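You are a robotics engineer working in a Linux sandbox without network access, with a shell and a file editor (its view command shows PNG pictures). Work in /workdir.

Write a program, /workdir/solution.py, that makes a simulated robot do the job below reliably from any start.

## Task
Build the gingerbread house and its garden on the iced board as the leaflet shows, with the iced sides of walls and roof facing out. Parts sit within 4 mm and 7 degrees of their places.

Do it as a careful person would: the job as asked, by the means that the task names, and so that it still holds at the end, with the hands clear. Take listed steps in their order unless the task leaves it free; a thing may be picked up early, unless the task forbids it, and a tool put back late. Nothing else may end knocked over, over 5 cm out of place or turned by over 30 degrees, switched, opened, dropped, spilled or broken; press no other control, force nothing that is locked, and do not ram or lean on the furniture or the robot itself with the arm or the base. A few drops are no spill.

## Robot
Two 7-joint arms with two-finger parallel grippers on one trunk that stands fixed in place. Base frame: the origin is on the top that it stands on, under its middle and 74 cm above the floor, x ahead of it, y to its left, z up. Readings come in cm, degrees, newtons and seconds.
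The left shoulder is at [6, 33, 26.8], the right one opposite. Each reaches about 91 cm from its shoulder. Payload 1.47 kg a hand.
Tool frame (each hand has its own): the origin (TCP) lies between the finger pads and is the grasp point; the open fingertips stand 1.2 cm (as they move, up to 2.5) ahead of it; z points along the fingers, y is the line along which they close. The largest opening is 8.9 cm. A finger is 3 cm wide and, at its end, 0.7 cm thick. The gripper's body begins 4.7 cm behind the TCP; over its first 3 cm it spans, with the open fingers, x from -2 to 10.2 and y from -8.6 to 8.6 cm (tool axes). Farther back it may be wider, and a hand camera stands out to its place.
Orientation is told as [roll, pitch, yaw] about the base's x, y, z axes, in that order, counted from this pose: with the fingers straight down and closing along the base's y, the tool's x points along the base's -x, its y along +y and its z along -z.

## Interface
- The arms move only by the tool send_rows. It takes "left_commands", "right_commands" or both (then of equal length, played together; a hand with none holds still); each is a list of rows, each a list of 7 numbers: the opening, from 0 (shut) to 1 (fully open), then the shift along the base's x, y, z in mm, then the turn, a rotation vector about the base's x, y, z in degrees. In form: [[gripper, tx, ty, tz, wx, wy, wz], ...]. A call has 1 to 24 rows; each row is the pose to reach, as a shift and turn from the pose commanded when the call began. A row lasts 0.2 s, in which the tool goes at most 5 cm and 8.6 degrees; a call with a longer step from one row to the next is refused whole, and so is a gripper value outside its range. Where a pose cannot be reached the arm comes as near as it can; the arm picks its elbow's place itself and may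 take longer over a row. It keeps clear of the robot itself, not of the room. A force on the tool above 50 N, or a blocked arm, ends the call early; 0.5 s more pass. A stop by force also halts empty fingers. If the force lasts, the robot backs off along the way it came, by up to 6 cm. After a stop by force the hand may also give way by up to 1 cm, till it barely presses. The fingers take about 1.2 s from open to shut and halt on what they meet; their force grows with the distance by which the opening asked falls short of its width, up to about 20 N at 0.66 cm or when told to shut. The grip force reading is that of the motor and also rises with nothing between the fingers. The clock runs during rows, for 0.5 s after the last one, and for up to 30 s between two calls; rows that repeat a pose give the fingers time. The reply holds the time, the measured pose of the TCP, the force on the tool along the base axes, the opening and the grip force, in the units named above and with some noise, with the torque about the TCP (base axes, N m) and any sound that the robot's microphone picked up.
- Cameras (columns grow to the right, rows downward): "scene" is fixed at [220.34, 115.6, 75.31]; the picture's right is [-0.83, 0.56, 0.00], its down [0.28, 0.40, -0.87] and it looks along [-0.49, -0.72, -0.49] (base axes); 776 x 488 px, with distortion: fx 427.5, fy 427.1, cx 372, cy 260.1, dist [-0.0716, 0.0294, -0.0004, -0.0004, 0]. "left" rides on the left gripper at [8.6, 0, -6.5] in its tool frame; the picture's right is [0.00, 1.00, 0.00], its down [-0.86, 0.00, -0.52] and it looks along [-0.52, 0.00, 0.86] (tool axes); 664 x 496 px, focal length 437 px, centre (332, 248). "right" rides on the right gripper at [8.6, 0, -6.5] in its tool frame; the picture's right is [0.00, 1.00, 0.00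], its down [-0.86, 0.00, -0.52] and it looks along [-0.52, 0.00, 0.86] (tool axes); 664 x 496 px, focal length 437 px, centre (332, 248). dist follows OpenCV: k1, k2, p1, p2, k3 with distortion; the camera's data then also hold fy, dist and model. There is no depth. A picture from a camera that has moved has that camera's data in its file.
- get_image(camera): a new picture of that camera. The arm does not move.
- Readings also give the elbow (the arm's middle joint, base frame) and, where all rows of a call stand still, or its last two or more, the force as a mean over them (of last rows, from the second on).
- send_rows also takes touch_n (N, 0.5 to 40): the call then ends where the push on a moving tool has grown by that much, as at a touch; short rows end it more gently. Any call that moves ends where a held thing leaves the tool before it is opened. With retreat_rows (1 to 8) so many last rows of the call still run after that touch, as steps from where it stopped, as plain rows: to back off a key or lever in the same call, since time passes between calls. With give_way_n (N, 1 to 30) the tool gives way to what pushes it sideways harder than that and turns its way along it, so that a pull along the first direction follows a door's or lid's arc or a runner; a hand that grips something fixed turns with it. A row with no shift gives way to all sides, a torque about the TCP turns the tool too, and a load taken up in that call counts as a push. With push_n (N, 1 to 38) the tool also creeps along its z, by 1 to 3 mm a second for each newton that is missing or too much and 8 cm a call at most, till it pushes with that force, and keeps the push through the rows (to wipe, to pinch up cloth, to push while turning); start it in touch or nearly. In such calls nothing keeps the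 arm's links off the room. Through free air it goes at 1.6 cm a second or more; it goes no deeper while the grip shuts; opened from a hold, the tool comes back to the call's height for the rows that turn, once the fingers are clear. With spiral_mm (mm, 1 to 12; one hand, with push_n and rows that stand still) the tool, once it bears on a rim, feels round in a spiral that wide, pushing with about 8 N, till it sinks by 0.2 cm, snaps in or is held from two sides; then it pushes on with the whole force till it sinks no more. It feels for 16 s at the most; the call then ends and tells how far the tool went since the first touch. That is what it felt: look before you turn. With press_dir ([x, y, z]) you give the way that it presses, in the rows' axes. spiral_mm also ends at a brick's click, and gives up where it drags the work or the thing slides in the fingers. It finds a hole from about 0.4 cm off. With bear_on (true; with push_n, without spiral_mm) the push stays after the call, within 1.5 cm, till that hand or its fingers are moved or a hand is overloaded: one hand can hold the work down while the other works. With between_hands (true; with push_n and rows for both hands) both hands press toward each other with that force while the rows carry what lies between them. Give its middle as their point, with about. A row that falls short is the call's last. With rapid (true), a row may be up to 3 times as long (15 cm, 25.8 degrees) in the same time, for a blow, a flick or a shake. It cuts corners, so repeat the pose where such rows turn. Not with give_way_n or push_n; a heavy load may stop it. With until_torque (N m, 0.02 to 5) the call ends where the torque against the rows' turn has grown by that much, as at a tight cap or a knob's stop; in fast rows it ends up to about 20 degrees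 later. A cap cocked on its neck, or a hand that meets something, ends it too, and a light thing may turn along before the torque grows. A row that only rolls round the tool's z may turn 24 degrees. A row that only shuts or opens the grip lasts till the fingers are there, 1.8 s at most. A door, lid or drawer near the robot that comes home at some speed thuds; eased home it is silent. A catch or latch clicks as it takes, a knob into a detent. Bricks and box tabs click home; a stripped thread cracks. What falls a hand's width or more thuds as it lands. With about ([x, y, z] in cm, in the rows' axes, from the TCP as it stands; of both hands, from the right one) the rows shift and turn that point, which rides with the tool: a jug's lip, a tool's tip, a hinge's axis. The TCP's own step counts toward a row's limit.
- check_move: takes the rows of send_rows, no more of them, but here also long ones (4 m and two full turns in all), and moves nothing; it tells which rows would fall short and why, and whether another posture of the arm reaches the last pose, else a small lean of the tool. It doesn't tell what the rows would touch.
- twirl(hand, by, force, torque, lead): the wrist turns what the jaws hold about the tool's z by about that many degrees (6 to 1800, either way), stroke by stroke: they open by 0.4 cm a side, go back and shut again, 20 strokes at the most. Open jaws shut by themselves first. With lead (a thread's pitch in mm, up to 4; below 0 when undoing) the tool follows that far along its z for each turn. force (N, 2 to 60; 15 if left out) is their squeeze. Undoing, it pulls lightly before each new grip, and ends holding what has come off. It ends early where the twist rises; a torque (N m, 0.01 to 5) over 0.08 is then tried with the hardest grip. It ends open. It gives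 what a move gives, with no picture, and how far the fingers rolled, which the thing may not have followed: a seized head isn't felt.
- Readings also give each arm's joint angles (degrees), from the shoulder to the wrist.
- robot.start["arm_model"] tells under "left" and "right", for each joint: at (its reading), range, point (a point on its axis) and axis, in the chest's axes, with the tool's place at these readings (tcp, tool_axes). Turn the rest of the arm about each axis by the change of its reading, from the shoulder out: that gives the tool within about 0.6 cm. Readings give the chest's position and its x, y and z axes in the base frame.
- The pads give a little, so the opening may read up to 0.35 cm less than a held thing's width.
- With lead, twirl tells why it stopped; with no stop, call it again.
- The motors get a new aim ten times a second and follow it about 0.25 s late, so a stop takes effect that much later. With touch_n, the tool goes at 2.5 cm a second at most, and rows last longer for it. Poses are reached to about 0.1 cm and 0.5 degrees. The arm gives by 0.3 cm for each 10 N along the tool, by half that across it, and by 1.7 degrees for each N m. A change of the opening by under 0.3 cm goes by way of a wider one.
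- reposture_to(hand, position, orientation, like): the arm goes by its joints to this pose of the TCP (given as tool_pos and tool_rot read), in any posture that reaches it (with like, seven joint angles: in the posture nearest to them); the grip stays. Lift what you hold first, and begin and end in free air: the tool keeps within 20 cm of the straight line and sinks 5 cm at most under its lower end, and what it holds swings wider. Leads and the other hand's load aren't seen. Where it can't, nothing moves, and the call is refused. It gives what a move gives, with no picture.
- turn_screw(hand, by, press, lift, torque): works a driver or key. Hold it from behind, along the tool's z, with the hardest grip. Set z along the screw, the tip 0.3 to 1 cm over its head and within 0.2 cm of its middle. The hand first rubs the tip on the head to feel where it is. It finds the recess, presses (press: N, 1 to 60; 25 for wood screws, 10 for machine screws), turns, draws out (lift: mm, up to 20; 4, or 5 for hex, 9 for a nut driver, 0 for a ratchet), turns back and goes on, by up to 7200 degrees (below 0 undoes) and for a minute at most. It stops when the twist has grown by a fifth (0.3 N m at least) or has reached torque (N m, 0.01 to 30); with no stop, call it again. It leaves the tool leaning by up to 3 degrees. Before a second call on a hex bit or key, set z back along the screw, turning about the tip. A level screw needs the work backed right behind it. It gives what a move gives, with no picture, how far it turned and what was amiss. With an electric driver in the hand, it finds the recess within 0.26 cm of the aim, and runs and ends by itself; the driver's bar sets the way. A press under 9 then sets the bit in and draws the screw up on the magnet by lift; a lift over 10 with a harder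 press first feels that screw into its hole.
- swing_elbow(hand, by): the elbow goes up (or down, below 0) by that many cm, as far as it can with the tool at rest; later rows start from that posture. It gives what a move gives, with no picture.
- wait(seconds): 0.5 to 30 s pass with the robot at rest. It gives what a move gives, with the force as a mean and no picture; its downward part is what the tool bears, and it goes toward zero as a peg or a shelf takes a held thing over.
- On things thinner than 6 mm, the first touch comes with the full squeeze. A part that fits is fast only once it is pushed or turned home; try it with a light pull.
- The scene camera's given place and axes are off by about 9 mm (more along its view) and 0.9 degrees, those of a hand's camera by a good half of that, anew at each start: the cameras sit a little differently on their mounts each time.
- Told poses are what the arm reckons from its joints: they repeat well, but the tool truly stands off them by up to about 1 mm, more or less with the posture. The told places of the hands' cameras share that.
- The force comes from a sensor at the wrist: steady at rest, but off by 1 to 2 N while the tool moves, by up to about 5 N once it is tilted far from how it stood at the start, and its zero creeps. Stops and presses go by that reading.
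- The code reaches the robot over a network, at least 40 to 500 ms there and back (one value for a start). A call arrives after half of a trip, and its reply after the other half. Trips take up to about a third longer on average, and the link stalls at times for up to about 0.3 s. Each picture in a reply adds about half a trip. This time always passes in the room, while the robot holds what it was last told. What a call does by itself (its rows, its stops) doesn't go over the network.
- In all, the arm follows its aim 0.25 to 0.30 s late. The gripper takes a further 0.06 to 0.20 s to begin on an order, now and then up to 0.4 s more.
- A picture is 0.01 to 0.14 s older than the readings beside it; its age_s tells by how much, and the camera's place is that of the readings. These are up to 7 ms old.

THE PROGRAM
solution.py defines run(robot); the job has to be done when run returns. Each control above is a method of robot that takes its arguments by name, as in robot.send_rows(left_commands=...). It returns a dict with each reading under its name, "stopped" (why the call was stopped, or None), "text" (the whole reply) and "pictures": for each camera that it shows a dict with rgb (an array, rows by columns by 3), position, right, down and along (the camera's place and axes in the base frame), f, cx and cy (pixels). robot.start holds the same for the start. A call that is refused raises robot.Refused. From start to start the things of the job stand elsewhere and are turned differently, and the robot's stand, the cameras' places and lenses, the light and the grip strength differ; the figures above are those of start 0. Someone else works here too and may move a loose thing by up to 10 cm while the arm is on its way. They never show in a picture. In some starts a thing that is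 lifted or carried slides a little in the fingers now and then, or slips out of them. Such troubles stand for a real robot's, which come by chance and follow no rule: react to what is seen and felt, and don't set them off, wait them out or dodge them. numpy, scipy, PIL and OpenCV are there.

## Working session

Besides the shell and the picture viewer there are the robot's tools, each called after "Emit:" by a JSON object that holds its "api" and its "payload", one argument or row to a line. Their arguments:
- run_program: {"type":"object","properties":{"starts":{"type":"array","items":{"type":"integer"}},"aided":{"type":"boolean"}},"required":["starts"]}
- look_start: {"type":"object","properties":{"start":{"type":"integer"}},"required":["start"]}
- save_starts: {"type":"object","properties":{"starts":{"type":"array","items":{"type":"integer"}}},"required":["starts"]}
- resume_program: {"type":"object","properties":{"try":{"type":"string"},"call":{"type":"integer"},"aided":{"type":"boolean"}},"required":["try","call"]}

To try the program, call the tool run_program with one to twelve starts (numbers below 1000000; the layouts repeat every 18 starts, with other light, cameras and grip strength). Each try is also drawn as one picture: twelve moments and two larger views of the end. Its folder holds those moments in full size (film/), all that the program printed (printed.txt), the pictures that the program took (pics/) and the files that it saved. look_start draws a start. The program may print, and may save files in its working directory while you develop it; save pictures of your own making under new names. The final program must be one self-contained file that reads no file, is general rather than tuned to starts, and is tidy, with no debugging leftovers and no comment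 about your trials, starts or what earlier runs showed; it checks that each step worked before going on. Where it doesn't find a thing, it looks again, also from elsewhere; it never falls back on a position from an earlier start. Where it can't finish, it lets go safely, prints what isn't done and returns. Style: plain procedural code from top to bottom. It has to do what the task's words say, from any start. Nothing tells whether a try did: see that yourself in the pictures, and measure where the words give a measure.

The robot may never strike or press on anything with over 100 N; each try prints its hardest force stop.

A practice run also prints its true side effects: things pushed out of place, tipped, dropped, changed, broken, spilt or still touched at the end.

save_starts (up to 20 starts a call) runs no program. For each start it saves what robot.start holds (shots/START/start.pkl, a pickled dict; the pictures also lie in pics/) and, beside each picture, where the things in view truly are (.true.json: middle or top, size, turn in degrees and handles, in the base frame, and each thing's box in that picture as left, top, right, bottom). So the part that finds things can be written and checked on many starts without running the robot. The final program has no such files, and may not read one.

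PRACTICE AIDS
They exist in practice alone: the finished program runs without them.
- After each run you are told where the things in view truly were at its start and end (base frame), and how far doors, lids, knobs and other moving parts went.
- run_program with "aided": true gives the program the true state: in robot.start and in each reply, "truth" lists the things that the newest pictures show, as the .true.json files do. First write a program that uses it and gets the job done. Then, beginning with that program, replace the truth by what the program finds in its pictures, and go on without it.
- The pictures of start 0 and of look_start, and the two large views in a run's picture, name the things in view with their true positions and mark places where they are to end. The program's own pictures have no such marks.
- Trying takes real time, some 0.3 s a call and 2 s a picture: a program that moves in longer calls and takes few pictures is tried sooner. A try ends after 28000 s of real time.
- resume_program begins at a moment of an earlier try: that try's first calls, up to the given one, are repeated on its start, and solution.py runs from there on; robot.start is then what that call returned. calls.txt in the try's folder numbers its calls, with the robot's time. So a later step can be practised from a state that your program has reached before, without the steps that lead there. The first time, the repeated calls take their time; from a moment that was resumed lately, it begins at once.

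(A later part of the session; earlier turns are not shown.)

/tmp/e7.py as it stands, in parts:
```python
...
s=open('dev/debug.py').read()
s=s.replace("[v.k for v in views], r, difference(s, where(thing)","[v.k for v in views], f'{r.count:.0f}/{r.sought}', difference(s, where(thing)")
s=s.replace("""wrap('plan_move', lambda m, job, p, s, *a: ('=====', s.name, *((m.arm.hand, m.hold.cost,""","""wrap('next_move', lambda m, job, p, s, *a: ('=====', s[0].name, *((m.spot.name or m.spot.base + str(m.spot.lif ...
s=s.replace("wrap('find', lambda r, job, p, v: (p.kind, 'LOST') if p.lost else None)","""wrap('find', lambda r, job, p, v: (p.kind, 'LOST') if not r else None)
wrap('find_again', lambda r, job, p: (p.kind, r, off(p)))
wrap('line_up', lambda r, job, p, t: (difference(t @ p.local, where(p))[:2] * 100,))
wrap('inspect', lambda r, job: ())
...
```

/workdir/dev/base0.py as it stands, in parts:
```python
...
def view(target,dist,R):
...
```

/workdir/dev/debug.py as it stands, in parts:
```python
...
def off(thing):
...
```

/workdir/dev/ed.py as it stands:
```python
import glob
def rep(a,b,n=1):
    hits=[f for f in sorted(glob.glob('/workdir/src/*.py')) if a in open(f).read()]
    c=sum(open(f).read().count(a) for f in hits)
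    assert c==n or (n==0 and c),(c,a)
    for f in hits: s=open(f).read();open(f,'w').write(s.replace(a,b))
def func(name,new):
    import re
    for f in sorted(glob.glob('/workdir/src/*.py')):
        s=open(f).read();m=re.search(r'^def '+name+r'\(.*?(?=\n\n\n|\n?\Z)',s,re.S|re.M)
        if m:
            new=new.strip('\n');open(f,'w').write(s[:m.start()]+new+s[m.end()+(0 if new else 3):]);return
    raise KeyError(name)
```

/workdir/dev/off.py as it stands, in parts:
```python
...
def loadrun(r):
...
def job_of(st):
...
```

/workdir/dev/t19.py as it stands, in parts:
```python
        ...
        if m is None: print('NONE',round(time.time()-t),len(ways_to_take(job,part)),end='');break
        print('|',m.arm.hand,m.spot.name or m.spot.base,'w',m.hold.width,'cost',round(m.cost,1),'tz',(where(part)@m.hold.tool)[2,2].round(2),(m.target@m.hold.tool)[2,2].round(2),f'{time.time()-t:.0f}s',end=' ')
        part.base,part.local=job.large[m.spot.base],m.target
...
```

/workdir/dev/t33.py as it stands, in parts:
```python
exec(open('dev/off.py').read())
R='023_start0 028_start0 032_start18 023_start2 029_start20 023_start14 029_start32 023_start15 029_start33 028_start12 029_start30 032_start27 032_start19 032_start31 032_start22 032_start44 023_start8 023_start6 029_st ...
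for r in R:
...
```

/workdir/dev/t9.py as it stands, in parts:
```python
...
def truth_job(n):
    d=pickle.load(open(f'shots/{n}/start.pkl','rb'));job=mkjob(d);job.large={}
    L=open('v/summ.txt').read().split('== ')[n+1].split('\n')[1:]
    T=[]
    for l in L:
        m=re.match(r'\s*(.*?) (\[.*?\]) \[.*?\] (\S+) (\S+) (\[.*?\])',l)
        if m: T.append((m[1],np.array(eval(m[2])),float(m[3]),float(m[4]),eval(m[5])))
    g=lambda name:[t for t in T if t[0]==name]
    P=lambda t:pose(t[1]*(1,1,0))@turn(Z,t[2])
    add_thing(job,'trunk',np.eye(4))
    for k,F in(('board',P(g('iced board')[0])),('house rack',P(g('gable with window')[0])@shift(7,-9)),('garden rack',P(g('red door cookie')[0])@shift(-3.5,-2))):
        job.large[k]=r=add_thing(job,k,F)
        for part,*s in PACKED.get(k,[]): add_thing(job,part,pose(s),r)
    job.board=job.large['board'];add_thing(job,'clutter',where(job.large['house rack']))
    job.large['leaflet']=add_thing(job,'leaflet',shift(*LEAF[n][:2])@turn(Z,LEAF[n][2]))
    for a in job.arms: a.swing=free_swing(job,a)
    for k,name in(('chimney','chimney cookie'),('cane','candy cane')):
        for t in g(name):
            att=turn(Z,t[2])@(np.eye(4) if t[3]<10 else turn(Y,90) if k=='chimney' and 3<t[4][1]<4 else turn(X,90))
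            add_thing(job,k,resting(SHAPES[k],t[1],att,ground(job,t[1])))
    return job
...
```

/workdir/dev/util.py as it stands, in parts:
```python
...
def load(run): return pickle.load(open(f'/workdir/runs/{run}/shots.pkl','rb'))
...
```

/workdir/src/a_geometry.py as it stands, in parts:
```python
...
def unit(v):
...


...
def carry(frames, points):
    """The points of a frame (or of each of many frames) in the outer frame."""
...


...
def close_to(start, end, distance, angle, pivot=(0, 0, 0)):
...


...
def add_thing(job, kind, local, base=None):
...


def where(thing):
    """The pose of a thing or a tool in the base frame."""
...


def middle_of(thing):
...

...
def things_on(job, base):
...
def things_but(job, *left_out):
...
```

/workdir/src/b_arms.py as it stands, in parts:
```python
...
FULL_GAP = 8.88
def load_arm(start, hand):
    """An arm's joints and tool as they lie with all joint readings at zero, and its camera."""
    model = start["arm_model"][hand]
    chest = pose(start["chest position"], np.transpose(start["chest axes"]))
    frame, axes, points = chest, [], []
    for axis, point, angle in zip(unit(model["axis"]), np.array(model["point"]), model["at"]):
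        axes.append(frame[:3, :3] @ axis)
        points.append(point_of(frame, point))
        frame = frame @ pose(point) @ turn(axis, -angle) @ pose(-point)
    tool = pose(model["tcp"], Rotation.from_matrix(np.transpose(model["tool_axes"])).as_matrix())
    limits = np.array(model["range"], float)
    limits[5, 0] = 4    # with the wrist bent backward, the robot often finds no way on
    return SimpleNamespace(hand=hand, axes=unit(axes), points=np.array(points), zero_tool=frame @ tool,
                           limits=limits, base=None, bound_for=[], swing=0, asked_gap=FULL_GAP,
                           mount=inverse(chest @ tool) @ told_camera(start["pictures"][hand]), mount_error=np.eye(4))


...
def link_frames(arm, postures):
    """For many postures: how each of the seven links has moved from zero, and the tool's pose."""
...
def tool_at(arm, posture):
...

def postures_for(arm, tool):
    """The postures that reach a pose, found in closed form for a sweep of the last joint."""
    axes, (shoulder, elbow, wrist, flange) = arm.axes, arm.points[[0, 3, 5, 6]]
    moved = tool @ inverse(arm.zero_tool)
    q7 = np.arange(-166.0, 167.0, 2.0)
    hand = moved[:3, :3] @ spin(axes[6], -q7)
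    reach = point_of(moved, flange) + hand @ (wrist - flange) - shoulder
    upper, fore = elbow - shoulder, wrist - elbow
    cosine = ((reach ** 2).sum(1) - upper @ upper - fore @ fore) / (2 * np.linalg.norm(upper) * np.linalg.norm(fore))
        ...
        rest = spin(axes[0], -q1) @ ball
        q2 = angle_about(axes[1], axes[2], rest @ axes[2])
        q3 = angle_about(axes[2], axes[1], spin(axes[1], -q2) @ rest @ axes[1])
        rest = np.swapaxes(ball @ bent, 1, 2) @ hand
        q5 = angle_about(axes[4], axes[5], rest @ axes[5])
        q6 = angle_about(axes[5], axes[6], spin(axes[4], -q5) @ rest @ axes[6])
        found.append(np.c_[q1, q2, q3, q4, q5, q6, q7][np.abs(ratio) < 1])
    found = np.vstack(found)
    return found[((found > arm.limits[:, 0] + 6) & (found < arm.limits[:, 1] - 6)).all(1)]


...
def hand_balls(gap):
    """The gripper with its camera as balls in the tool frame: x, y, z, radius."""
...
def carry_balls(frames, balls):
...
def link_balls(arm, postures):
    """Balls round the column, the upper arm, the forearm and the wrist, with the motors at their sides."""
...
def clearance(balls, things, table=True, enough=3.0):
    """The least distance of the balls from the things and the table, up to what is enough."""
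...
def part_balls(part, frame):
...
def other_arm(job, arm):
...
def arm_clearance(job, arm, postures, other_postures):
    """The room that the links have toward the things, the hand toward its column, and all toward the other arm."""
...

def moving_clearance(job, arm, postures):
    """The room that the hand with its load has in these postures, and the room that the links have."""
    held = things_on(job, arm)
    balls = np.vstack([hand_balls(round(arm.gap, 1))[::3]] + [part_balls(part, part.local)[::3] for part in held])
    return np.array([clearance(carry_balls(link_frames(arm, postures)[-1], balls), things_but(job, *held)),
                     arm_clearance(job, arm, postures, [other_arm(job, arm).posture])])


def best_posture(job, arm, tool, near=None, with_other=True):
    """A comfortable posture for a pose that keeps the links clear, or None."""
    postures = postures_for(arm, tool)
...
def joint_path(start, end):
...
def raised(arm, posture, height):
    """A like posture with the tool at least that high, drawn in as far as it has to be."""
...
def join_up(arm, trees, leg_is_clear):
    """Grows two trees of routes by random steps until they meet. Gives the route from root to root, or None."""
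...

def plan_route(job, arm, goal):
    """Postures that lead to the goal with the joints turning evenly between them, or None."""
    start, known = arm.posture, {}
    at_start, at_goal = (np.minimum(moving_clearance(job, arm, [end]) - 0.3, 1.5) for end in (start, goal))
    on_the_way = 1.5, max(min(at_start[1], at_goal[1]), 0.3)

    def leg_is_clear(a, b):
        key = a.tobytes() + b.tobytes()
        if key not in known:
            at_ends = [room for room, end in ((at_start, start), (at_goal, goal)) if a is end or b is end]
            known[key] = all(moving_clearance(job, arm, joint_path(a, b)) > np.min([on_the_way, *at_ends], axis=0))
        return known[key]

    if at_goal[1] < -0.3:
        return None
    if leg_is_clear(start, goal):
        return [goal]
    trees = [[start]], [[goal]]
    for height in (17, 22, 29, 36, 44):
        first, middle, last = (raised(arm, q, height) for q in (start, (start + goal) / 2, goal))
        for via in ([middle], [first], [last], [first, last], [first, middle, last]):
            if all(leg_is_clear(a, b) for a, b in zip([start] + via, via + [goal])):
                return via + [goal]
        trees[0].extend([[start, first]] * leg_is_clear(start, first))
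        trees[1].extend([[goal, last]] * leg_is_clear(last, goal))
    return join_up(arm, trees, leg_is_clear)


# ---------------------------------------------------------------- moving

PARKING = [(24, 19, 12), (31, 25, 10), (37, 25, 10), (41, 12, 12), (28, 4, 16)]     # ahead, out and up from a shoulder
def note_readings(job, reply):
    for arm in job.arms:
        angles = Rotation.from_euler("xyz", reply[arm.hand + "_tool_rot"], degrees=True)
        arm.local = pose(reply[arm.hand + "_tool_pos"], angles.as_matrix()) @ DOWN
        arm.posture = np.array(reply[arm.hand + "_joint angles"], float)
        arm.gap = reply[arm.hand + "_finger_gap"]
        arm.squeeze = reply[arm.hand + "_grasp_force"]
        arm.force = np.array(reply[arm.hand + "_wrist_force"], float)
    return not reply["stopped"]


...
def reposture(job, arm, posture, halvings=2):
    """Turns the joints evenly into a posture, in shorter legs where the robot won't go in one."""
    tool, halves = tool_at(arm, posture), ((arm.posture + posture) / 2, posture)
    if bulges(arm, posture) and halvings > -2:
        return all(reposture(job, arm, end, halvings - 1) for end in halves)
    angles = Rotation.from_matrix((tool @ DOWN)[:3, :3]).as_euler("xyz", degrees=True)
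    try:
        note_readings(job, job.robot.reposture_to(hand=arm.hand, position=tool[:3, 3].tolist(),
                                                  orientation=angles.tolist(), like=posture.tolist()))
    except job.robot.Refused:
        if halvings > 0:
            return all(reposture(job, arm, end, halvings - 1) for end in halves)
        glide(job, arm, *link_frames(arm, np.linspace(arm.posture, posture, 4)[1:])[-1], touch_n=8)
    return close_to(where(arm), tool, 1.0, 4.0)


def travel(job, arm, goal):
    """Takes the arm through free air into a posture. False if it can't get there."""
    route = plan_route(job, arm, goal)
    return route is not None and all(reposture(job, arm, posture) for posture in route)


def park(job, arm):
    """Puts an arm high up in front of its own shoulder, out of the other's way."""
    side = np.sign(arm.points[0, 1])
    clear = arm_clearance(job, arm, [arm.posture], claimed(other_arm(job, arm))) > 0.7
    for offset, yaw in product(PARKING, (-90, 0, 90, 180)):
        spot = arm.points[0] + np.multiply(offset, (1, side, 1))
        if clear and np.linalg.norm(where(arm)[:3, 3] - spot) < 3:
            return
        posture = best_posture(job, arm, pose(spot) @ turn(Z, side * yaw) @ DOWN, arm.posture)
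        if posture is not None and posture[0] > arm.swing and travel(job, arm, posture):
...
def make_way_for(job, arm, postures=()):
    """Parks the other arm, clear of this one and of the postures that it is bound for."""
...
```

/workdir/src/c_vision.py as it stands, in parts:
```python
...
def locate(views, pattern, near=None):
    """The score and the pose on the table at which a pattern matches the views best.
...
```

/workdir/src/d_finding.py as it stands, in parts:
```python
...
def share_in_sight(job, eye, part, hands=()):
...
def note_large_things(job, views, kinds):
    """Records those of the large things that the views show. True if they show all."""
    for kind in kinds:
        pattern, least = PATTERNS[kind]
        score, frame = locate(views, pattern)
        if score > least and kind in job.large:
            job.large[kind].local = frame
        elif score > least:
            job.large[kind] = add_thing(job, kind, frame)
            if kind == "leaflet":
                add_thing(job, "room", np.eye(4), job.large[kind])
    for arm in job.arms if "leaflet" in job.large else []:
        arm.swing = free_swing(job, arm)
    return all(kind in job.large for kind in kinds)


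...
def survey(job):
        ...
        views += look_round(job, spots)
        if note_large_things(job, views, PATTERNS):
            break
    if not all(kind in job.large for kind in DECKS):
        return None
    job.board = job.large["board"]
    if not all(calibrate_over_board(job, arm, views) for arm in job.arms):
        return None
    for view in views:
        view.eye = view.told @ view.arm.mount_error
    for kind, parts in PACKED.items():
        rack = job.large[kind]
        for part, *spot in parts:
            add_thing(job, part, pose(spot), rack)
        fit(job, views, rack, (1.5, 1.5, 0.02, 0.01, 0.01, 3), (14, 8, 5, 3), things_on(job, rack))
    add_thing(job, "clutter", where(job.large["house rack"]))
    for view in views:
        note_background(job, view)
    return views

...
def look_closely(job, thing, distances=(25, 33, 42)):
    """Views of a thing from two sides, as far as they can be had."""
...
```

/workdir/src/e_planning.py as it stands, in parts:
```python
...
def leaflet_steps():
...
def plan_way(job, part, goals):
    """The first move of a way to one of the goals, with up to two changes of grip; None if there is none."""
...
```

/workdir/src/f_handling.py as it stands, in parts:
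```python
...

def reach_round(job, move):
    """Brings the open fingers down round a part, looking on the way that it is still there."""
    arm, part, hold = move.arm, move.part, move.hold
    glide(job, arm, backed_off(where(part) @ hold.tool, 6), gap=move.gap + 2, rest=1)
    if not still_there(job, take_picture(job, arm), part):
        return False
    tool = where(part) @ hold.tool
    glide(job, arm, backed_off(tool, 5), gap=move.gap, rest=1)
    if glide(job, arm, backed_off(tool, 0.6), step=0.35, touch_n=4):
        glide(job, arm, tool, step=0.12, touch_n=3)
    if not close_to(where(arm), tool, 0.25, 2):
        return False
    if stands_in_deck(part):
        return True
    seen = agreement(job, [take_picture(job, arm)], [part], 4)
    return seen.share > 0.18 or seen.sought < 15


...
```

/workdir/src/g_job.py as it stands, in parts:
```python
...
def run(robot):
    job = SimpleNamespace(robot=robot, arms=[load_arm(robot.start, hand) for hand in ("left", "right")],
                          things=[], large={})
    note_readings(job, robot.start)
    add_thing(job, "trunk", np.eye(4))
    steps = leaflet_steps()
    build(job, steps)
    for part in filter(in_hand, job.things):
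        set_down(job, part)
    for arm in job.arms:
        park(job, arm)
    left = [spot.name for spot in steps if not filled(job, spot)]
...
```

```bash
cd /workdir && python3 - <<'E'
exec(open('dev/ed.py').read())
rep('''    limits = np.array(model["range"], float)
    limits[5, 0] = 4    # with the wrist bent backward, the robot often finds no way on
    return SimpleNamespace(hand=hand, axes=unit(axes), points=np.array(points), zero_tool=frame @ tool,
                           limits=limits, base=None, bound_for=[], swing=0, asked_gap=FULL_GAP,''','''    return SimpleNamespace(hand=hand, axes=unit(axes), points=np.array(points), zero_tool=frame @ tool,
                           limits=np.array(model["range"]), base=None, bound_for=[], swing=0, asked_gap=FULL_GAP,''',1)
E
cat > dev/t34.py <<'E'
exec(open('dev/off.py').read())
rows=[]
def smin(arm,Q):
    F=link_frames(arm,Q);T=F[-1][:,:3,3];J=[]
    for k in range(7):
        a=F[k][:,:3,:3]@arm.axes[k];p=carry(F[k],arm.points[k:k+1])[:,0];J.append(np.c_[np.cross(a,T-p)/100,a])
    return np.linalg.svd(np.stack(J,2),compute_uv=False)[:,-1].min()
for f in sorted(glob.glob('runs/0[23]*/log.pkl')):
    D=pickle.load(open(f,'rb'))
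    for L in D.get('legs') or []:
        h=L['hand']=='right';q0,q=L['q'][h],np.array(L['like']);arm=SimpleNamespace(**D['end']['arms'][h])
        Q=np.linspace(q0,q if L['end'] is None else L['end'],40);d=np.hypot(np.abs(Q[:,4])-90,Q[:,5]);k=d.argmin()
        rows.append((smin(arm,Q),d.min(),Q[k,4:6].round(),'REF' if L['end'] is None else '',f[5:16],L['n'],q0[3:6].round(),q[3:6].round()))
for r in sorted(rows,key=lambda r:r[0])[:70]: print(f'{r[0]:.3f} {r[1]:.0f}',*r[2:])
print([(round(r[0],3),round(r[1])) for r in rows if r[3]])
E
python3 dev/t34.py
```

```text
0.000 112 [ 2. 69.]  032_start44 879 [ 20.   2. 104.] [87.  2. 69.]
0.001 9 [86. -8.] REF 032_start23 653 [160. 114. -22.] [154.  75.  -3.]
0.001 9 [85. -8.] REF 032_start23 651 [166. 152. -42.] [154.  75.  -3.]
0.001 106 [-30.  88.]  032_start18 12 [ 21. -30. 117.] [102. -30.  88.]
0.002 10 [-83.  -7.] REF 032_start27 823 [  92. -102.  -25.] [101. -68.   7.]
0.003 9 [-87.  -8.] REF 032_start44 895 [177. -58.   6.] [ 165. -151.  -38.]
0.004 106 [-32.  89.]  032_start39 12 [ 25. -10. 119.] [102. -32.  89.]
0.004 11 [-86. -10.] REF 032_start44 892 [161. -72.  -4.] [ 165. -151.  -38.]
0.004 11 [-85.  -9.] REF 032_start44 893 [161. -72.  -4.] [ 163. -112.  -21.]
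0.005 2 [-89.  -1.]  032_start44 775 [164. -72.  11.] [ 167. -142.  -41.]
0.005 12 [-81.  -7.]  032_start44 965 [ 109. -103.  -34.] [106. -72.   7.]
0.005 5 [-87.  -5.]  032_start44 1145 [ 160. -165.  -45.] [144. -85.  -2.]
0.006 5 [88. -4.]  032_start23 639 [144.  74.   4.] [155. 114. -19.]
0.006 6 [-92.  -6.]  032_start27 805 [117. -92.  -6.] [ 138. -168.  -79.]
0.006 5 [-86.  -4.] REF 032_start27 819 [ 132. -115.  -29.] [127. -60.  20.]
0.007 11 [-82.  -8.] REF 032_start27 821 [ 103. -116.  -41.] [106. -75.  -1.]
0.007 1 [-91.   0.] REF 032_start44 786 [ 169. -139.  -40.] [165. -64.  23.]
0.008 14 [-101.   -9.] REF 032_start44 787 [ 169. -139.  -40.] [ 167. -101.   -9.]
0.011 3 [-92.   2.] REF 032_start44 789 [ 165. -108.  -10.] [165. -64.  23.]
0.011 1 [-89.  -1.]  032_start44 919 [ 163. -114.  -18.] [163. -72.  12.]
0.011 14 [-79.  -9.] REF 032_start27 825 [  76. -105.  -36.] [109. -34.  39.]
0.017 14 [ 81. -11.]  032_start18 489 [154.  -5.  82.] [145.   8.  66.]
0.019 18 [-72.  -4.]  032_start44 891 [155.   0.  34.] [160. -75.  -2.]
0.021 136 [-13. 112.]  032_start19 432 [ 44.   7. 113.] [ 32. -13. 112.]
0.021 136 [-13. 112.]  032_start19 433 [ 32. -13. 112.] [ 76. -25. 123.]
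0.021 18 [-80. -15.] REF 032_start27 834 [  93. -103.  -31.] [115. -53.   3.]
0.022 13 [78. -3.] REF 032_start23 655 [154.  78.  -3.] [142.  -1.  36.]
0.022 13 [78. -3.]  032_start23 656 [154.  78.  -3.] [148.  38.  17.]
0.023 1 [91.  1.]  032_start18 715 [142.  50.  22.] [157.  97.  -3.]
0.023 7 [83. -0.]  032_start18 726 [155.  83.  -0.] [145.  45.  29.]
0.024 3 [-88.  -2.]  032_start27 804 [107. -49.  31.] [117. -89.  -6.]
0.025 7 [-83.  -2.]  032_start44 1146 [144. -83.  -2.] [128.  -5.  42.]
0.027 20 [-79. -17.] REF 032_start27 836 [  93. -105.  -35.] [137.  -4.  38.]
0.027 21 [-78. -16.] REF 032_start27 828 [ 93. -88. -24.] [115. -46.   7.]
0.029 21 [-83. -20.]  032_start44 940 [117. -55. -24.] [127. -84. -21.]
0.029 21 [-83. -20.]  032_start44 941 [128. -83. -20.] [ 110. -117.  -32.]
0.035 20 [-104.   14.]  032_start44 899 [ 176. -101.   17.] [ 172. -121.    0.]
0.036 24 [-80. -22.] REF 032_start27 830 [  89. -105.  -42.] [101. -80. -22.]
0.036 28 [-118.    1.]  032_start44 900 [ 173. -118.    1.] [ 164. -159.  -36.]
0.036 24 [-88. -24.]  032_start27 827 [  61. -163.  -54.] [ 99. -83.  -8.]
0.037 22 [-75. -15.]  032_start27 858 [110. -96. -37.] [114. -66.  -4.]
0.039 22 [-105.   16.] REF 032_start44 897 [181. -84.  36.] [ 172. -121.    0.]
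0.040 42 [-55. -24.]  032_start44 939 [147. -23.  -4.] [117. -54. -24.]
0.040 29 [112. -19.]  032_start23 640 [155. 112. -19.] [166. 153. -41.]
0.041 20 [-101.   17.]  032_start44 898 [181. -84.  36.] [ 176. -102.   18.]
0.041 25 [-73. -18.] REF 032_start27 832 [100. -80. -25.] [113. -55.  -2.]
0.045 14 [-99.  11.]  032_start44 1133 [140. -84.  23.] [ 150. -125.  -11.]
0.045 30 [-114.  -18.]  032_start44 918 [ 162. -157.  -46.] [ 163. -115.  -17.]
0.045 134 [-11. 108.]  032_start19 416 [ 80. -11. 108.] [ 43.   6. 113.]
0.046 129 [ 2. 94.]  032_start44 860 [ 69.   2. 107.] [45. -0. 93.]
0.046 16 [74.  4.]  032_start23 638 [121.  -2.  49.] [143.  76.   4.]
0.048 26 [ 73. -20.]  032_start18 490 [122. 140. -75.] [136.  56. -15.]
0.049 26 [ 73. -20.]  032_start18 491 [132.  73. -20.] [142.  22.  12.]
0.049 134 [ 21. 115.]  032_start27 402 [ 44.  21. 115.] [ 80.  -7. 112.]
0.049 134 [ 21. 115.]  032_start27 388 [ 80.  -6. 110.] [ 44.  20. 115.]
0.051 103 [39. 89.]  032_start18 604 [44. 39. 89.] [82. 18. 91.]
0.051 103 [39. 89.]  032_start18 580 [82. 17. 91.] [44. 38. 89.]
0.053 22 [-72.  11.]  032_start44 920 [163. -72.  11.] [163. -30.  40.]
0.053 21 [-72.  11.]  032_start44 774 [162.  -4.  62.] [164. -73.  11.]
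0.054 33 [114. -22.]  032_start23 652 [166. 152. -42.] [160. 113. -22.]
0.054 37 [-125.  -11.]  032_start44 1134 [ 149. -125.  -11.] [ 160. -166.  -45.]
0.056 26 [-64.  -5.]  032_start27 859 [114. -64.  -5.] [118. -35.  28.]
0.057 103 [-5. 58.]  032_start39 653 [97. -5. 58.] [117.  -6.  76.]
0.057 97 [-15.  62.]  032_start39 654 [117.  -7.  76.] [155. -16.  62.]
0.058 67 [-23.  -4.]  032_start44 938 [125. -12.  26.] [147. -24.  -4.]
0.058 51 [-72.  48.]  032_start39 391 [142. -72.  48.] [131. -38.  70.]
0.059 48 [-82.  48.]  032_start39 371 [132. -25.  54.] [137. -82.  48.]
0.059 40 [-50.  -4.]  032_start31 736 [120. -37.  50.] [123. -45.  -4.]
0.060 119 [20. 97.]  032_start22 594 [50. 20. 97.] [85.  8. 94.]
0.060 119 [20. 97.]  032_start22 577 [84.  9. 95.] [49. 21. 97.]
[(np.float64(0.136), 81), (np.float64(0.001), 9), (np.float64(0.001), 9), (np.float64(0.022), 13), (np.float64(0.006), 5), (np.float64(0.007), 11), (np.float64(0.002), 10), (np.float64(0.011), 14), (np.float64(0.027), 21), (np.float64(0.036), 24), (np.float64(0.041), 25), (np.float64(0.021), 18), (np.float64(0.027), 20), (np.float64(0.007), 1), (np.float64(0.008), 14), (np.float64(0.011), 3), (np.float64(0.133), 103), (np.float64(0.004), 11), (np.float64(0.004), 11), (np.float64(0.003), 9), (np.float64(0.039), 22), (np.float64(0.134), 105)]
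```

```bash
cd /workdir && python3 - <<'E'
exec(open('dev/ed.py').read())
rep('''def postures_for(arm, tool):''','''def wrist_freedom(postures):
    """How many degrees the wrist is from its singular posture, near which the robot finds no way."""
    return np.hypot(np.abs(postures[..., 4]) - 85, postures[..., 5] + 8)


def postures_for(arm, tool):''',1)
rep('''    return found[((found > arm.limits[:, 0] + 6) & (found < arm.limits[:, 1] - 6)).all(1)]''',
'''    allowed = ((found > arm.limits[:, 0] + 6) & (found < arm.limits[:, 1] - 6)).all(1)
    return found[allowed & (wrist_freedom(found) > 30)]''',1)
func('plan_route','''
def plan_route(job, arm, goal):
    """Postures that lead to the goal with the joints turning evenly between them, or None."""
    start, known = arm.posture, {}
    at_start, at_goal = (np.minimum(moving_clearance(job, arm, [end]) - 0.3, 1.5) for end in (start, goal))
    on_the_way = 1.5, max(min(at_start[1], at_goal[1]), 0.3)

    def leg_is_clear(a, b):
        key, path = a.tobytes() + b.tobytes(), joint_path(a, b)
        if key not in known:
            at_ends = [room for room, end in ((at_start, start), (at_goal, goal)) if a is end or b is end]
            known[key] = (wrist_freedom(path).min() > min(25, wrist_freedom(a) - 1)
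                          and all(moving_clearance(job, arm, path) > np.min([on_the_way, *at_ends], axis=0)))
        return bool(known[key])

    if at_goal[1] < -0.3:
        return None
    if leg_is_clear(start, goal):
        return [goal]
    trees = [[start]], [[goal]]
    for height in (17, 22, 29, 36, 44):
        first, middle, last = (raised(arm, q, height) for q in (start, (start + goal) / 2, goal))
        bent = [[first, (first + last) / 2 + (0, 0, 0, 0, 0, bend, 0), last] for bend in (45, -45)]
        for via in ([middle], [first], [last], [first, last], [first, middle, last], *bent):
            if all(leg_is_clear(a, b) for a, b in zip([start] + via, via + [goal])):
                return via + [goal]
        trees[0].extend([[start, first]] * leg_is_clear(start, first))
        trees[1].extend([[goal, last]] * leg_is_clear(last, goal))
    return join_up(arm, trees, leg_is_clear)
''')
E
cat > dev/t35.py <<'E'
exec(open('dev/off.py').read())
for r,n0,n1 in (('032_start23',638,640),('032_start23',651,657),('032_start27',804,805),('032_start27',817,None),('032_start44',774,775),('032_start44',786,790),('032_start44',891,900),('032_start44',918,920),('032_start44',1133,1134),('032_start44',1145,1146),('032_start44',938,941),('032_start27',858,859)):
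    D=loadrun(r);Ls=D['legs'];L=next(l for l in Ls if l['n']>=n0 and l['hand']=='left')
    goal=np.array([-62.52,40.61,13.71,113.6,41.66,104.49,-156.]) if n1 is None else np.array([l for l in Ls if l['n']<=n1 and l['hand']=='left'][-1]['like'])
    job=job_of(D['log'][L['k']+1]['state'])
    for a,q,g in zip(job.arms,L['q'],L['gap']): a.posture=q;a.gap=g;a.local=tool_at(a,q)
    arm=job.arms[0];t=time.time();R=plan_route(job,arm,goal)
    print(r,n0,[p.kind for p in things_on(job,arm)],f'{time.time()-t:.1f}s',arm.posture.round(),goal.round())
    for q in R or []: print('    ',q.round(),tool_at(arm,q)[:3,3].round(),tool_at(arm,q)[:3,2].round(1))
E
python3 dev/t35.py
```

```text
032_start23 638 [] 0.2s [ 26.  10.   7. 121.  -2.  49.  34.] [  41.  -29.  -37.  166.  153.  -41. -104.]
     [ 22.   7.  11. 118.  -2.  54.  34.] [47.  6. 17.] [ 0.  0. -1.]
     [ 30. -17.  -9. 138.  78.  42. -36.] [48.  6. 32.] [ 0.3 -0.8 -0.5]
     [  38.  -41.  -29.  158.  158.  -61. -106.] [20. 36. 17.] [ 0.  0. -1.]
     [  41.  -29.  -37.  166.  153.  -41. -104.] [20. 36.  9.] [ 0.  0. -1.]
032_start23 651 ['cane'] 0.1s [  43.  -31.  -39.  166.  152.  -42. -101.] [-19.   1.  14. 142.  -1.  36.  40.]
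     [  42.  -43.  -31.  159.  157.  -62. -102.] [19. 36. 17.] [ 0.  0. -1.]
     [ 13. -26. -10. 148.  79. -50. -32.] [44. 55. 41.] [ 0.7  0.7 -0.3]
     [-16.  -9.  10. 137.   2.  52.  38.] [46. 37. 17.] [ 0.  0. -1.]
     [-19.   1.  14. 142.  -1.  36.  40.] [46. 37.  8.] [ 0.  0. -1.]
032_start27 804 [] 0.1s [ 30.   9.  13. 107. -49.  31. -17.] [ -23.  -38.   19.  138. -168.  -79.   18.]
     [ 24.   9.  18. 107. -50.  31. -16.] [57. -7. 33.] [ 0.7 -0.2 -0.7]
     [   1.  -15.   19.  122. -109.   21.    1.] [61. 15. 45.] [ 1.   0.  -0.2]
     [ -23.  -38.   19.  138. -168.  -79.   18.] [21. 29. 29.] [ 0.  0. -1.]
     [ -23.  -38.   19.  138. -168.  -79.   18.] [21. 29. 29.] [ 0.  0. -1.]
032_start27 817 ['cane'] 0.3s [ -17.  -19.   25.  161. -167.  -37.   24.] [ -63.   41.   14.  114.   42.  104. -156.]
     [ -23.  -38.   19.  138. -168.  -79.   18.] [21. 29. 29.] [ 0.  0. -1.]
     [-46. -10.  20. 127. -59. -25. -62.] [63. 44. 45.] [ 1.   0.1 -0.3]
     [ -70.   19.   20.  116.   49.  119. -142.] [39. 43. 29.] [ 0. -1.  0.]
     [ -63.   41.   14.  114.   42.  104. -156.] [39. 43. 12.] [ 0. -1.  0.]
032_start44 774 [] 0.3s [  0. -37.  -5. 162.  -4.  62.  -2.] [ -67.   -5.  -15.  167. -142.  -41.   24.]
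     [  2. -35.  -4. 111.  -2. 110.  -2.] [30. 35. 44.] [-0.1 -0.  -1. ]
     [-32. -20.  -9. 139. -72.  80.  11.] [18. 73. 33.] [-0.6  0.7 -0.4]
     [ -67.   -5.  -15.  167. -142.  -41.   24.] [21. 39.  8.] [ 0.4 -0.3 -0.9]
     [ -67.   -5.  -15.  167. -142.  -41.   24.] [21. 39.  8.] [ 0.4 -0.3 -0.9]
032_start44 786 ['cane'] 0.2s [ -57.  -10.  -14.  169. -139.  -40.   32.] [-11. -26. -10. 165. -64.  23. -60.]
     [ -62.  -27.   -2.  162. -147.  -57.   54.] [23. 37. 17.] [ 0.4 -0.3 -0.9]
     [ -34.  -30.   -8.  163. -101.   32.   -7.] [32. 63. 20.] [ 0.2  0.8 -0.6]
     [ -6. -33. -13. 165. -56.  30. -68.] [39. 47. 17.] [ 0.3  0.4 -0.8]
     [-11. -26. -10. 165. -64.  23. -60.] [39. 47. 14.] [ 0.3  0.4 -0.8]
032_start44 891 ['cane'] 0.2s [ 20.  -9.   3. 155.   0.  34.  67.] [   8.  -21.   35.  164. -159.  -36.  126.]
     [ 18. -22.   4. 148.   1.  53.  66.] [37. 20. 17.] [ 0.  0. -1.]
     [ 15. -29.  15. 152. -80.  42.  96.] [48. 22. 29.] [ 0.8  0.4 -0.4]
     [  12.  -36.   26.  156. -162.  -58.  126.] [15. 21. 17.] [ 0. -0. -1.]
     [   8.  -21.   35.  164. -159.  -36.  126.] [15. 21.  7.] [ 0. -0. -1.]
032_start44 918 [] 0.1s [   7.  -31.   33.  162. -157.  -46.  123.] [ 24. -26.   6. 163. -30.  40.  45.]
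     [  10.  -38.   28.  157. -161.  -59.  124.] [14. 21. 17.] [ 0.  0. -1.]
     [ 18. -36.  16. 158. -93.  40.  82.] [46. 20. 30.] [ 0.9  0.3 -0.3]
     [ 27. -33.   5. 160. -25.  49.  40.] [35. 23. 17.] [ 0.3  0.3 -0.9]
     [ 24. -26.   6. 163. -30.  40.  45.] [35. 23. 13.] [ 0.3  0.3 -0.9]
032_start44 1133 [] 0.2s [-22. -29.  11. 140. -84.  23.  35.] [ -11.  -25.   24.  160. -166.  -45.   16.]
     [-18. -30.   8. 137. -76.  26.  26.] [54. 46. 44.] [ 0.7  0.6 -0.3]
     [ -15.  -28.   16.  148. -121.   35.   21.] [54. 39. 36.] [ 0.8  0.5 -0.1]
     [ -11.  -25.   24.  160. -166.  -45.   16.] [20. 27. 12.] [ 0.  0. -1.]
     [ -11.  -25.   24.  160. -166.  -45.   16.] [20. 27. 12.] [ 0.  0. -1.]
032_start44 1145 ['orange gumdrop'] 0.1s [ -12.  -27.   25.  160. -165.  -45.   15.] [ 23.  11.  17. 128.  -5.  42.  58.]
     [ -12.  -34.   22.  155. -166.  -57.   14.] [20. 27. 17.] [ 0.  0. -1.]
     [  1. -15.  24. 139. -84.  43.  35.] [55. 23. 30.] [ 0.8  0.4 -0.4]
     [ 14.   3.  26. 123.  -2.  54.  56.] [42.  4. 17.] [-0. -0. -1.]
     [ 23.  11.  17. 128.  -5.  42.  58.] [42.  4. 10.] [-0. -0. -1.]
032_start44 938 [] 0.0s [   6.   16.   31.  136.   13.   86. -163.] [   6.    3.   34.  148.   21.   86. -166.]
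     [   6.    3.   34.  148.   21.   86. -166.] [12. 16. 11.] [-0.8  0.2 -0.5]
032_start27 858 [] 0.1s [-114.  -36.   82.  110.  -96.  -37.   94.] [-57.  -3.  41. 118. -35.  28.  29.]
     [-114.  -34.   83.  109.  -97.  -36.   94.] [66. 36. 34.] [ 0.8  0.1 -0.6]
     [-89. -19.  66. 114. -66. -49.  61.] [63. 26. 53.] [ 0.9 -0.3 -0.1]
     [-65.  -4.  48. 118. -34.  28.  28.] [62. 52. 34.] [ 0.5  0.5 -0.7]
     [-57.  -3.  41. 118. -35.  28.  29.] [62. 52. 34.] [ 0.5  0.5 -0.7]
```

```bash
cd /workdir && python3 - <<'E'
exec(open('dev/ed.py').read())
rep('''        bent = [[first, (first + last) / 2 + (0, 0, 0, 0, 0, bend, 0), last] for bend in (45, -45)]
''','''        bent = [[first, (first + last) / 2 + (0, 0, 0, 0, 0, bend, 0), last] for bend in (45, -45)
                if wrist_freedom(joint_path(first, last)).min() < 25]
''',1)
rep("        return bool(known[key])","        return known[key]",1)
rep('''            known[key] = (wrist_freedom(path).min() > min(25, wrist_freedom(a) - 1)
''','''            known[key] = (all(wrist_freedom(path) > min(25, wrist_freedom(a) - 1))
''',1)
rep("    on_the_way = 1.5, max(min(at_start[1], at_goal[1]), 0.3)","    on_the_way = 1.5, max(min(at_start[1], at_goal[1]), 0.3), min(at_start[2], at_goal[2])",1)
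func('moving_clearance','''
def moving_clearance(job, arm, postures):
    """The room that the hand with its load has, that the links have, and that the hand can spare toward the trunk."""
    held = things_on(job, arm)
    balls = np.vstack([hand_balls(round(arm.gap, 1))[::3]] + [part_balls(part, part.local)[::3] for part in held])
    hand, wrist = carry_balls(link_frames(arm, postures)[-1], balls), link_balls(arm, postures)[-1]
    return np.array([clearance(hand, things_but(job, *held)),
                     arm_clearance(job, arm, postures, [other_arm(job, arm).posture]),
                     clearance(np.r_[hand, wrist] + (0, 0, 0, 3), [job.trunk], table=False)])
''')
rep('''    add_thing(job, "trunk", np.eye(4))''','''    job.trunk = add_thing(job, "trunk", np.eye(4))''',1)
rep('''    return not reply["stopped"]''','''    job.stopped = bool(reply["stopped"])
    return not job.stopped''',1)
rep('''    return close_to(where(arm), tool, 1.0, 4.0)''','''    return close_to(where(arm), tool, 1.0, 4.0) and np.abs(arm.posture - posture).max() < 30''',1)
func('travel','''
def travel(job, arm, goal):
    """Takes the arm through free air into a posture, planning anew if it strays. False if it can't get there."""
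    for _ in range(3):
        route = plan_route(job, arm, goal)
        if route is None:
            return False
        for posture in route:
            if not reposture(job, arm, posture):
                break
        arrived = close_to(where(arm), tool_at(arm, goal), 1.0, 4.0)
        if arrived or job.stopped:
            return arrived
    return False
''')
rep('''    for view in views:
        view.eye = view.told @ view.arm.mount_error
''','''    for view in views:
        view.eye = view.told @ view.arm.mount_error
    note_large_things(job, views, ["leaflet"])
''',1)
rep('''        score, frame = locate(views, pattern)
''','''        score, frame = locate(views, pattern, near=locate(views, pattern)[1])
''',1)
E
sed -i 's/    job.board=job.large.get(.board.);return job/    job.board=job.large.get("board");job.trunk=job.things[0];return job/' dev/off.py
sed -i "s/^    add_thing(job,'trunk',np.eye(4))/    job.trunk=add_thing(job,'trunk',np.eye(4))/" dev/t9.py
grep -n 'stopped' start0/*.* 2>/dev/null | head -3; cat dev/smoke.py
cat > dev/t36.py <<'E'
exec(open('dev/off.py').read())
def reposture(job,arm,q,h=2): arm.posture=np.array(q);arm.local=tool_at(arm,q);job.stopped=False;job.n+=1;return True
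def take_picture(job,arm): return SimpleNamespace(eye=where(arm)@arm.mount,arm=arm)
for r in ('032_start44','032_start18','029_start33','032_start23','032_start27'):
    D=loadrun(r);k=next(k for k,l in enumerate(D['log']) if l['name']=='reach_round');job=job_of(D['log'][k]['state']);job.n=0
    for p in job.things:
        if p.kind in('chimney','cane'):
            t=time.time();V=look_closely(job,p)
            print(r,p.kind,middle_of(p),[(v.arm.hand,v.eye[:3,3].round(),round(share_in_sight(job,v.eye,p),2)) for v in V],job.n,f'{time.time()-t:.0f}s')
            if p.kind=='chimney':
                m=plan_way(job,p,[s for s in leaflet_steps() if s.kind=='chimney']);make_way_for(job,m.arm,m.first+m.last);job.n=0
                print('   ',m.arm.hand,m.spot.name,travel(job,m.arm,m.first[0]),job.n,travel(job,m.arm,m.last[0]),job.n)
E
python3 dev/t36.py
```

```text
# runs solution.py against a kinematic stand-in with the vision results stubbed
import sys,pickle,os,glob
src=open('/workdir/solution.py').read();parts=src.split('# ======== debug add-on')
exec(parts[0])
D=pickle.load(open(f'/workdir/runs/{sys.argv[1]}/log.pkl','rb'));st=D['log'][-1 if len(sys.argv)<3 else int(sys.argv[2])]['state']
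os.chdir('/tmp');rnd=np.random.default_rng(1)
class R:
    class Refused(Exception): pass
    def __init__(s):
        s.A={a['hand']:SimpleNamespace(**a) for a in st['arms']};s.start=s.rep()
    def rep(s,**k):
        r=dict(stopped=None,text='',time_s=0,**k)
        for h,a in s.A.items():
            r.update({h+'_tool_pos':a.local[:3,3],h+'_tool_rot':Rotation.from_matrix((a.local@DOWN)[:3,:3]).as_euler('xyz',degrees=True),h+'_joint angles':a.posture,h+'_finger_gap':a.gap+.2,h+'_grasp_force':3.5,h+'_wrist_force':rnd.normal(size=3)*.4})
        return r
    def wait(s,**k): return s.rep()
    def reposture_to(s,hand,like,**k):
        a=s.A[hand];a.posture=np.array(like);a.local=tool_at(a,a.posture);return s.rep()
    def send_rows(s,**k):
        for h,a in s.A.items():
            rows=k.get(h+'_commands')
            if rows:
                r=np.array(rows[2 if k.get('touch_n')==1.2 and rnd.random()<.3 else -1]);a.gap=r[0]*8.88;a.local=nudged(a.local,r[1:]/(10,10,10,1,1,1));P=postures_for(a,a.local)
                if len(P): a.posture=P[np.argmin(np.abs(P-a.posture).sum(1))]
        return s.rep()
    def get_image(s,camera):
        p=dict(D['log'][5]['pic']);p['rgb']=cv2.imdecode(p['rgb'],1)[...,::-1].copy();E=s.A[camera].local@s.A[camera].mount
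        p.update(position=E[:3,3],right=E[:3,0],down=E[:3,1],along=E[:3,2]);return s.rep(pictures={camera:p})
def load_arm(start,hand): return SimpleNamespace(**st['arms'][hand=='right'])
def survey(job):
    for k,l,b,p,lost in st['things'][1:]:
        if k in('chimney','cane'): LOOSE.append(l);continue
        t=add_thing(job,k,l.copy(),None if b is None else job.things[b])
        if k in PATTERNS: job.large[k]=t
    job.board=job.large['board'];return [1]
LOOSE=[]
def find(job,part,views): part.local=LOOSE.pop(0);return True
def agreement(*a): return SimpleNamespace(count=50,sought=60,share=.8)
def fit(*a,**k): return SimpleNamespace(count=50,sought=60,share=.8)
def search(maps,form,g,*a,**k): return [(1,g[0])]
def evidence(*a): return []
if len(parts)>1: exec(parts[1])
run(R())
032_start44 chimney [ 4.63 10.04  2.05] [('left', array([20., 10., 22.]), np.float64(1.0)), ('left', array([-2., 22., 32.]), np.float64(1.0))] 7 18s
    right chimney True 1 True 2
032_start44 cane [26.7 31.2  0.5] [('left', array([41., 31., 30.]), np.float64(1.0)), ('left', array([29., 16., 20.]), np.float64(1.0))] 5 3s
032_start44 cane [36.31 19.44  0.49] [('left', array([42., 10., 23.]), np.float64(1.0)), ('left', array([42., 29., 23.]), np.float64(1.0))] 7 2s
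032_start18 chimney [47.47 21.44  2.65] [('left', array([53., 12., 25.]), np.float64(1.0)), ('left', array([53., 31., 25.]), np.float64(1.0))] 2 1s
    left chimney True 1 True 2
032_start18 cane [40.47 55.35  0.49] [('left', array([51., 55., 23.]), np.float64(1.0)), ('left', array([35., 46., 23.]), np.float64(1.0))] 4 1s
032_start18 cane [61.38 58.37  0.48] [('left', array([59., 45., 30.]), np.float64(1.0)), ('left', array([64., 63., 25.]), np.float64(1.0))] 7 3s
029_start33 chimney [55.04 52.08  2.06] [('left', array([63., 59., 25.]), np.float64(1.0)), ('left', array([57., 42., 25.]), np.float64(1.0))] 3 2s
    left chimney True 1 True 2
029_start33 cane [21.48 36.8   0.51] [('left', array([17., 39., 25.]), np.float64(1.0)), ('left', array([32., 19., 26.]), np.float64(1.0))] 5 3s
029_start33 cane [62.52 35.41  0.49] [('left', array([73., 35., 23.]), np.float64(1.0)), ('left', array([57., 45., 23.]), np.float64(1.0))] 7 1s
032_start23 chimney [42.73 45.63  2.05] [('left', array([51., 52., 25.]), np.float64(1.0)), ('left', array([45., 35., 25.]), np.float64(1.0))] 3 2s
    left chimney True 1 True 2
032_start23 cane [19.74 34.74  0.47] [('left', array([32., 25., 20.]), np.float64(1.0)), ('left', array([35., 48., 26.]), np.float64(1.0))] 8 7s
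032_start23 cane [61.17 13.23  0.5 ] [('left', array([71., 10., 23.]), np.float64(1.0)), ('left', array([59., 24., 23.]), np.float64(1.0))] 10 1s
032_start27 chimney [43.12 47.76  2.06] [('left', array([51., 55., 25.]), np.float64(1.0)), ('left', array([33., 51., 25.]), np.float64(1.0))] 3 1s
    left chimney True 1 True 2
032_start27 cane [58.09 11.89  0.48] [('left', array([66.,  5., 23.]), np.float64(1.0)), ('left', array([60., 22., 23.]), np.float64(1.0))] 4 1s
032_start27 cane [22.82 30.1   0.48] [('left', array([34., 21., 30.]), np.float64(1.0)), ('left', array([31., 43., 20.]), np.float64(1.0))] 11 7s
```

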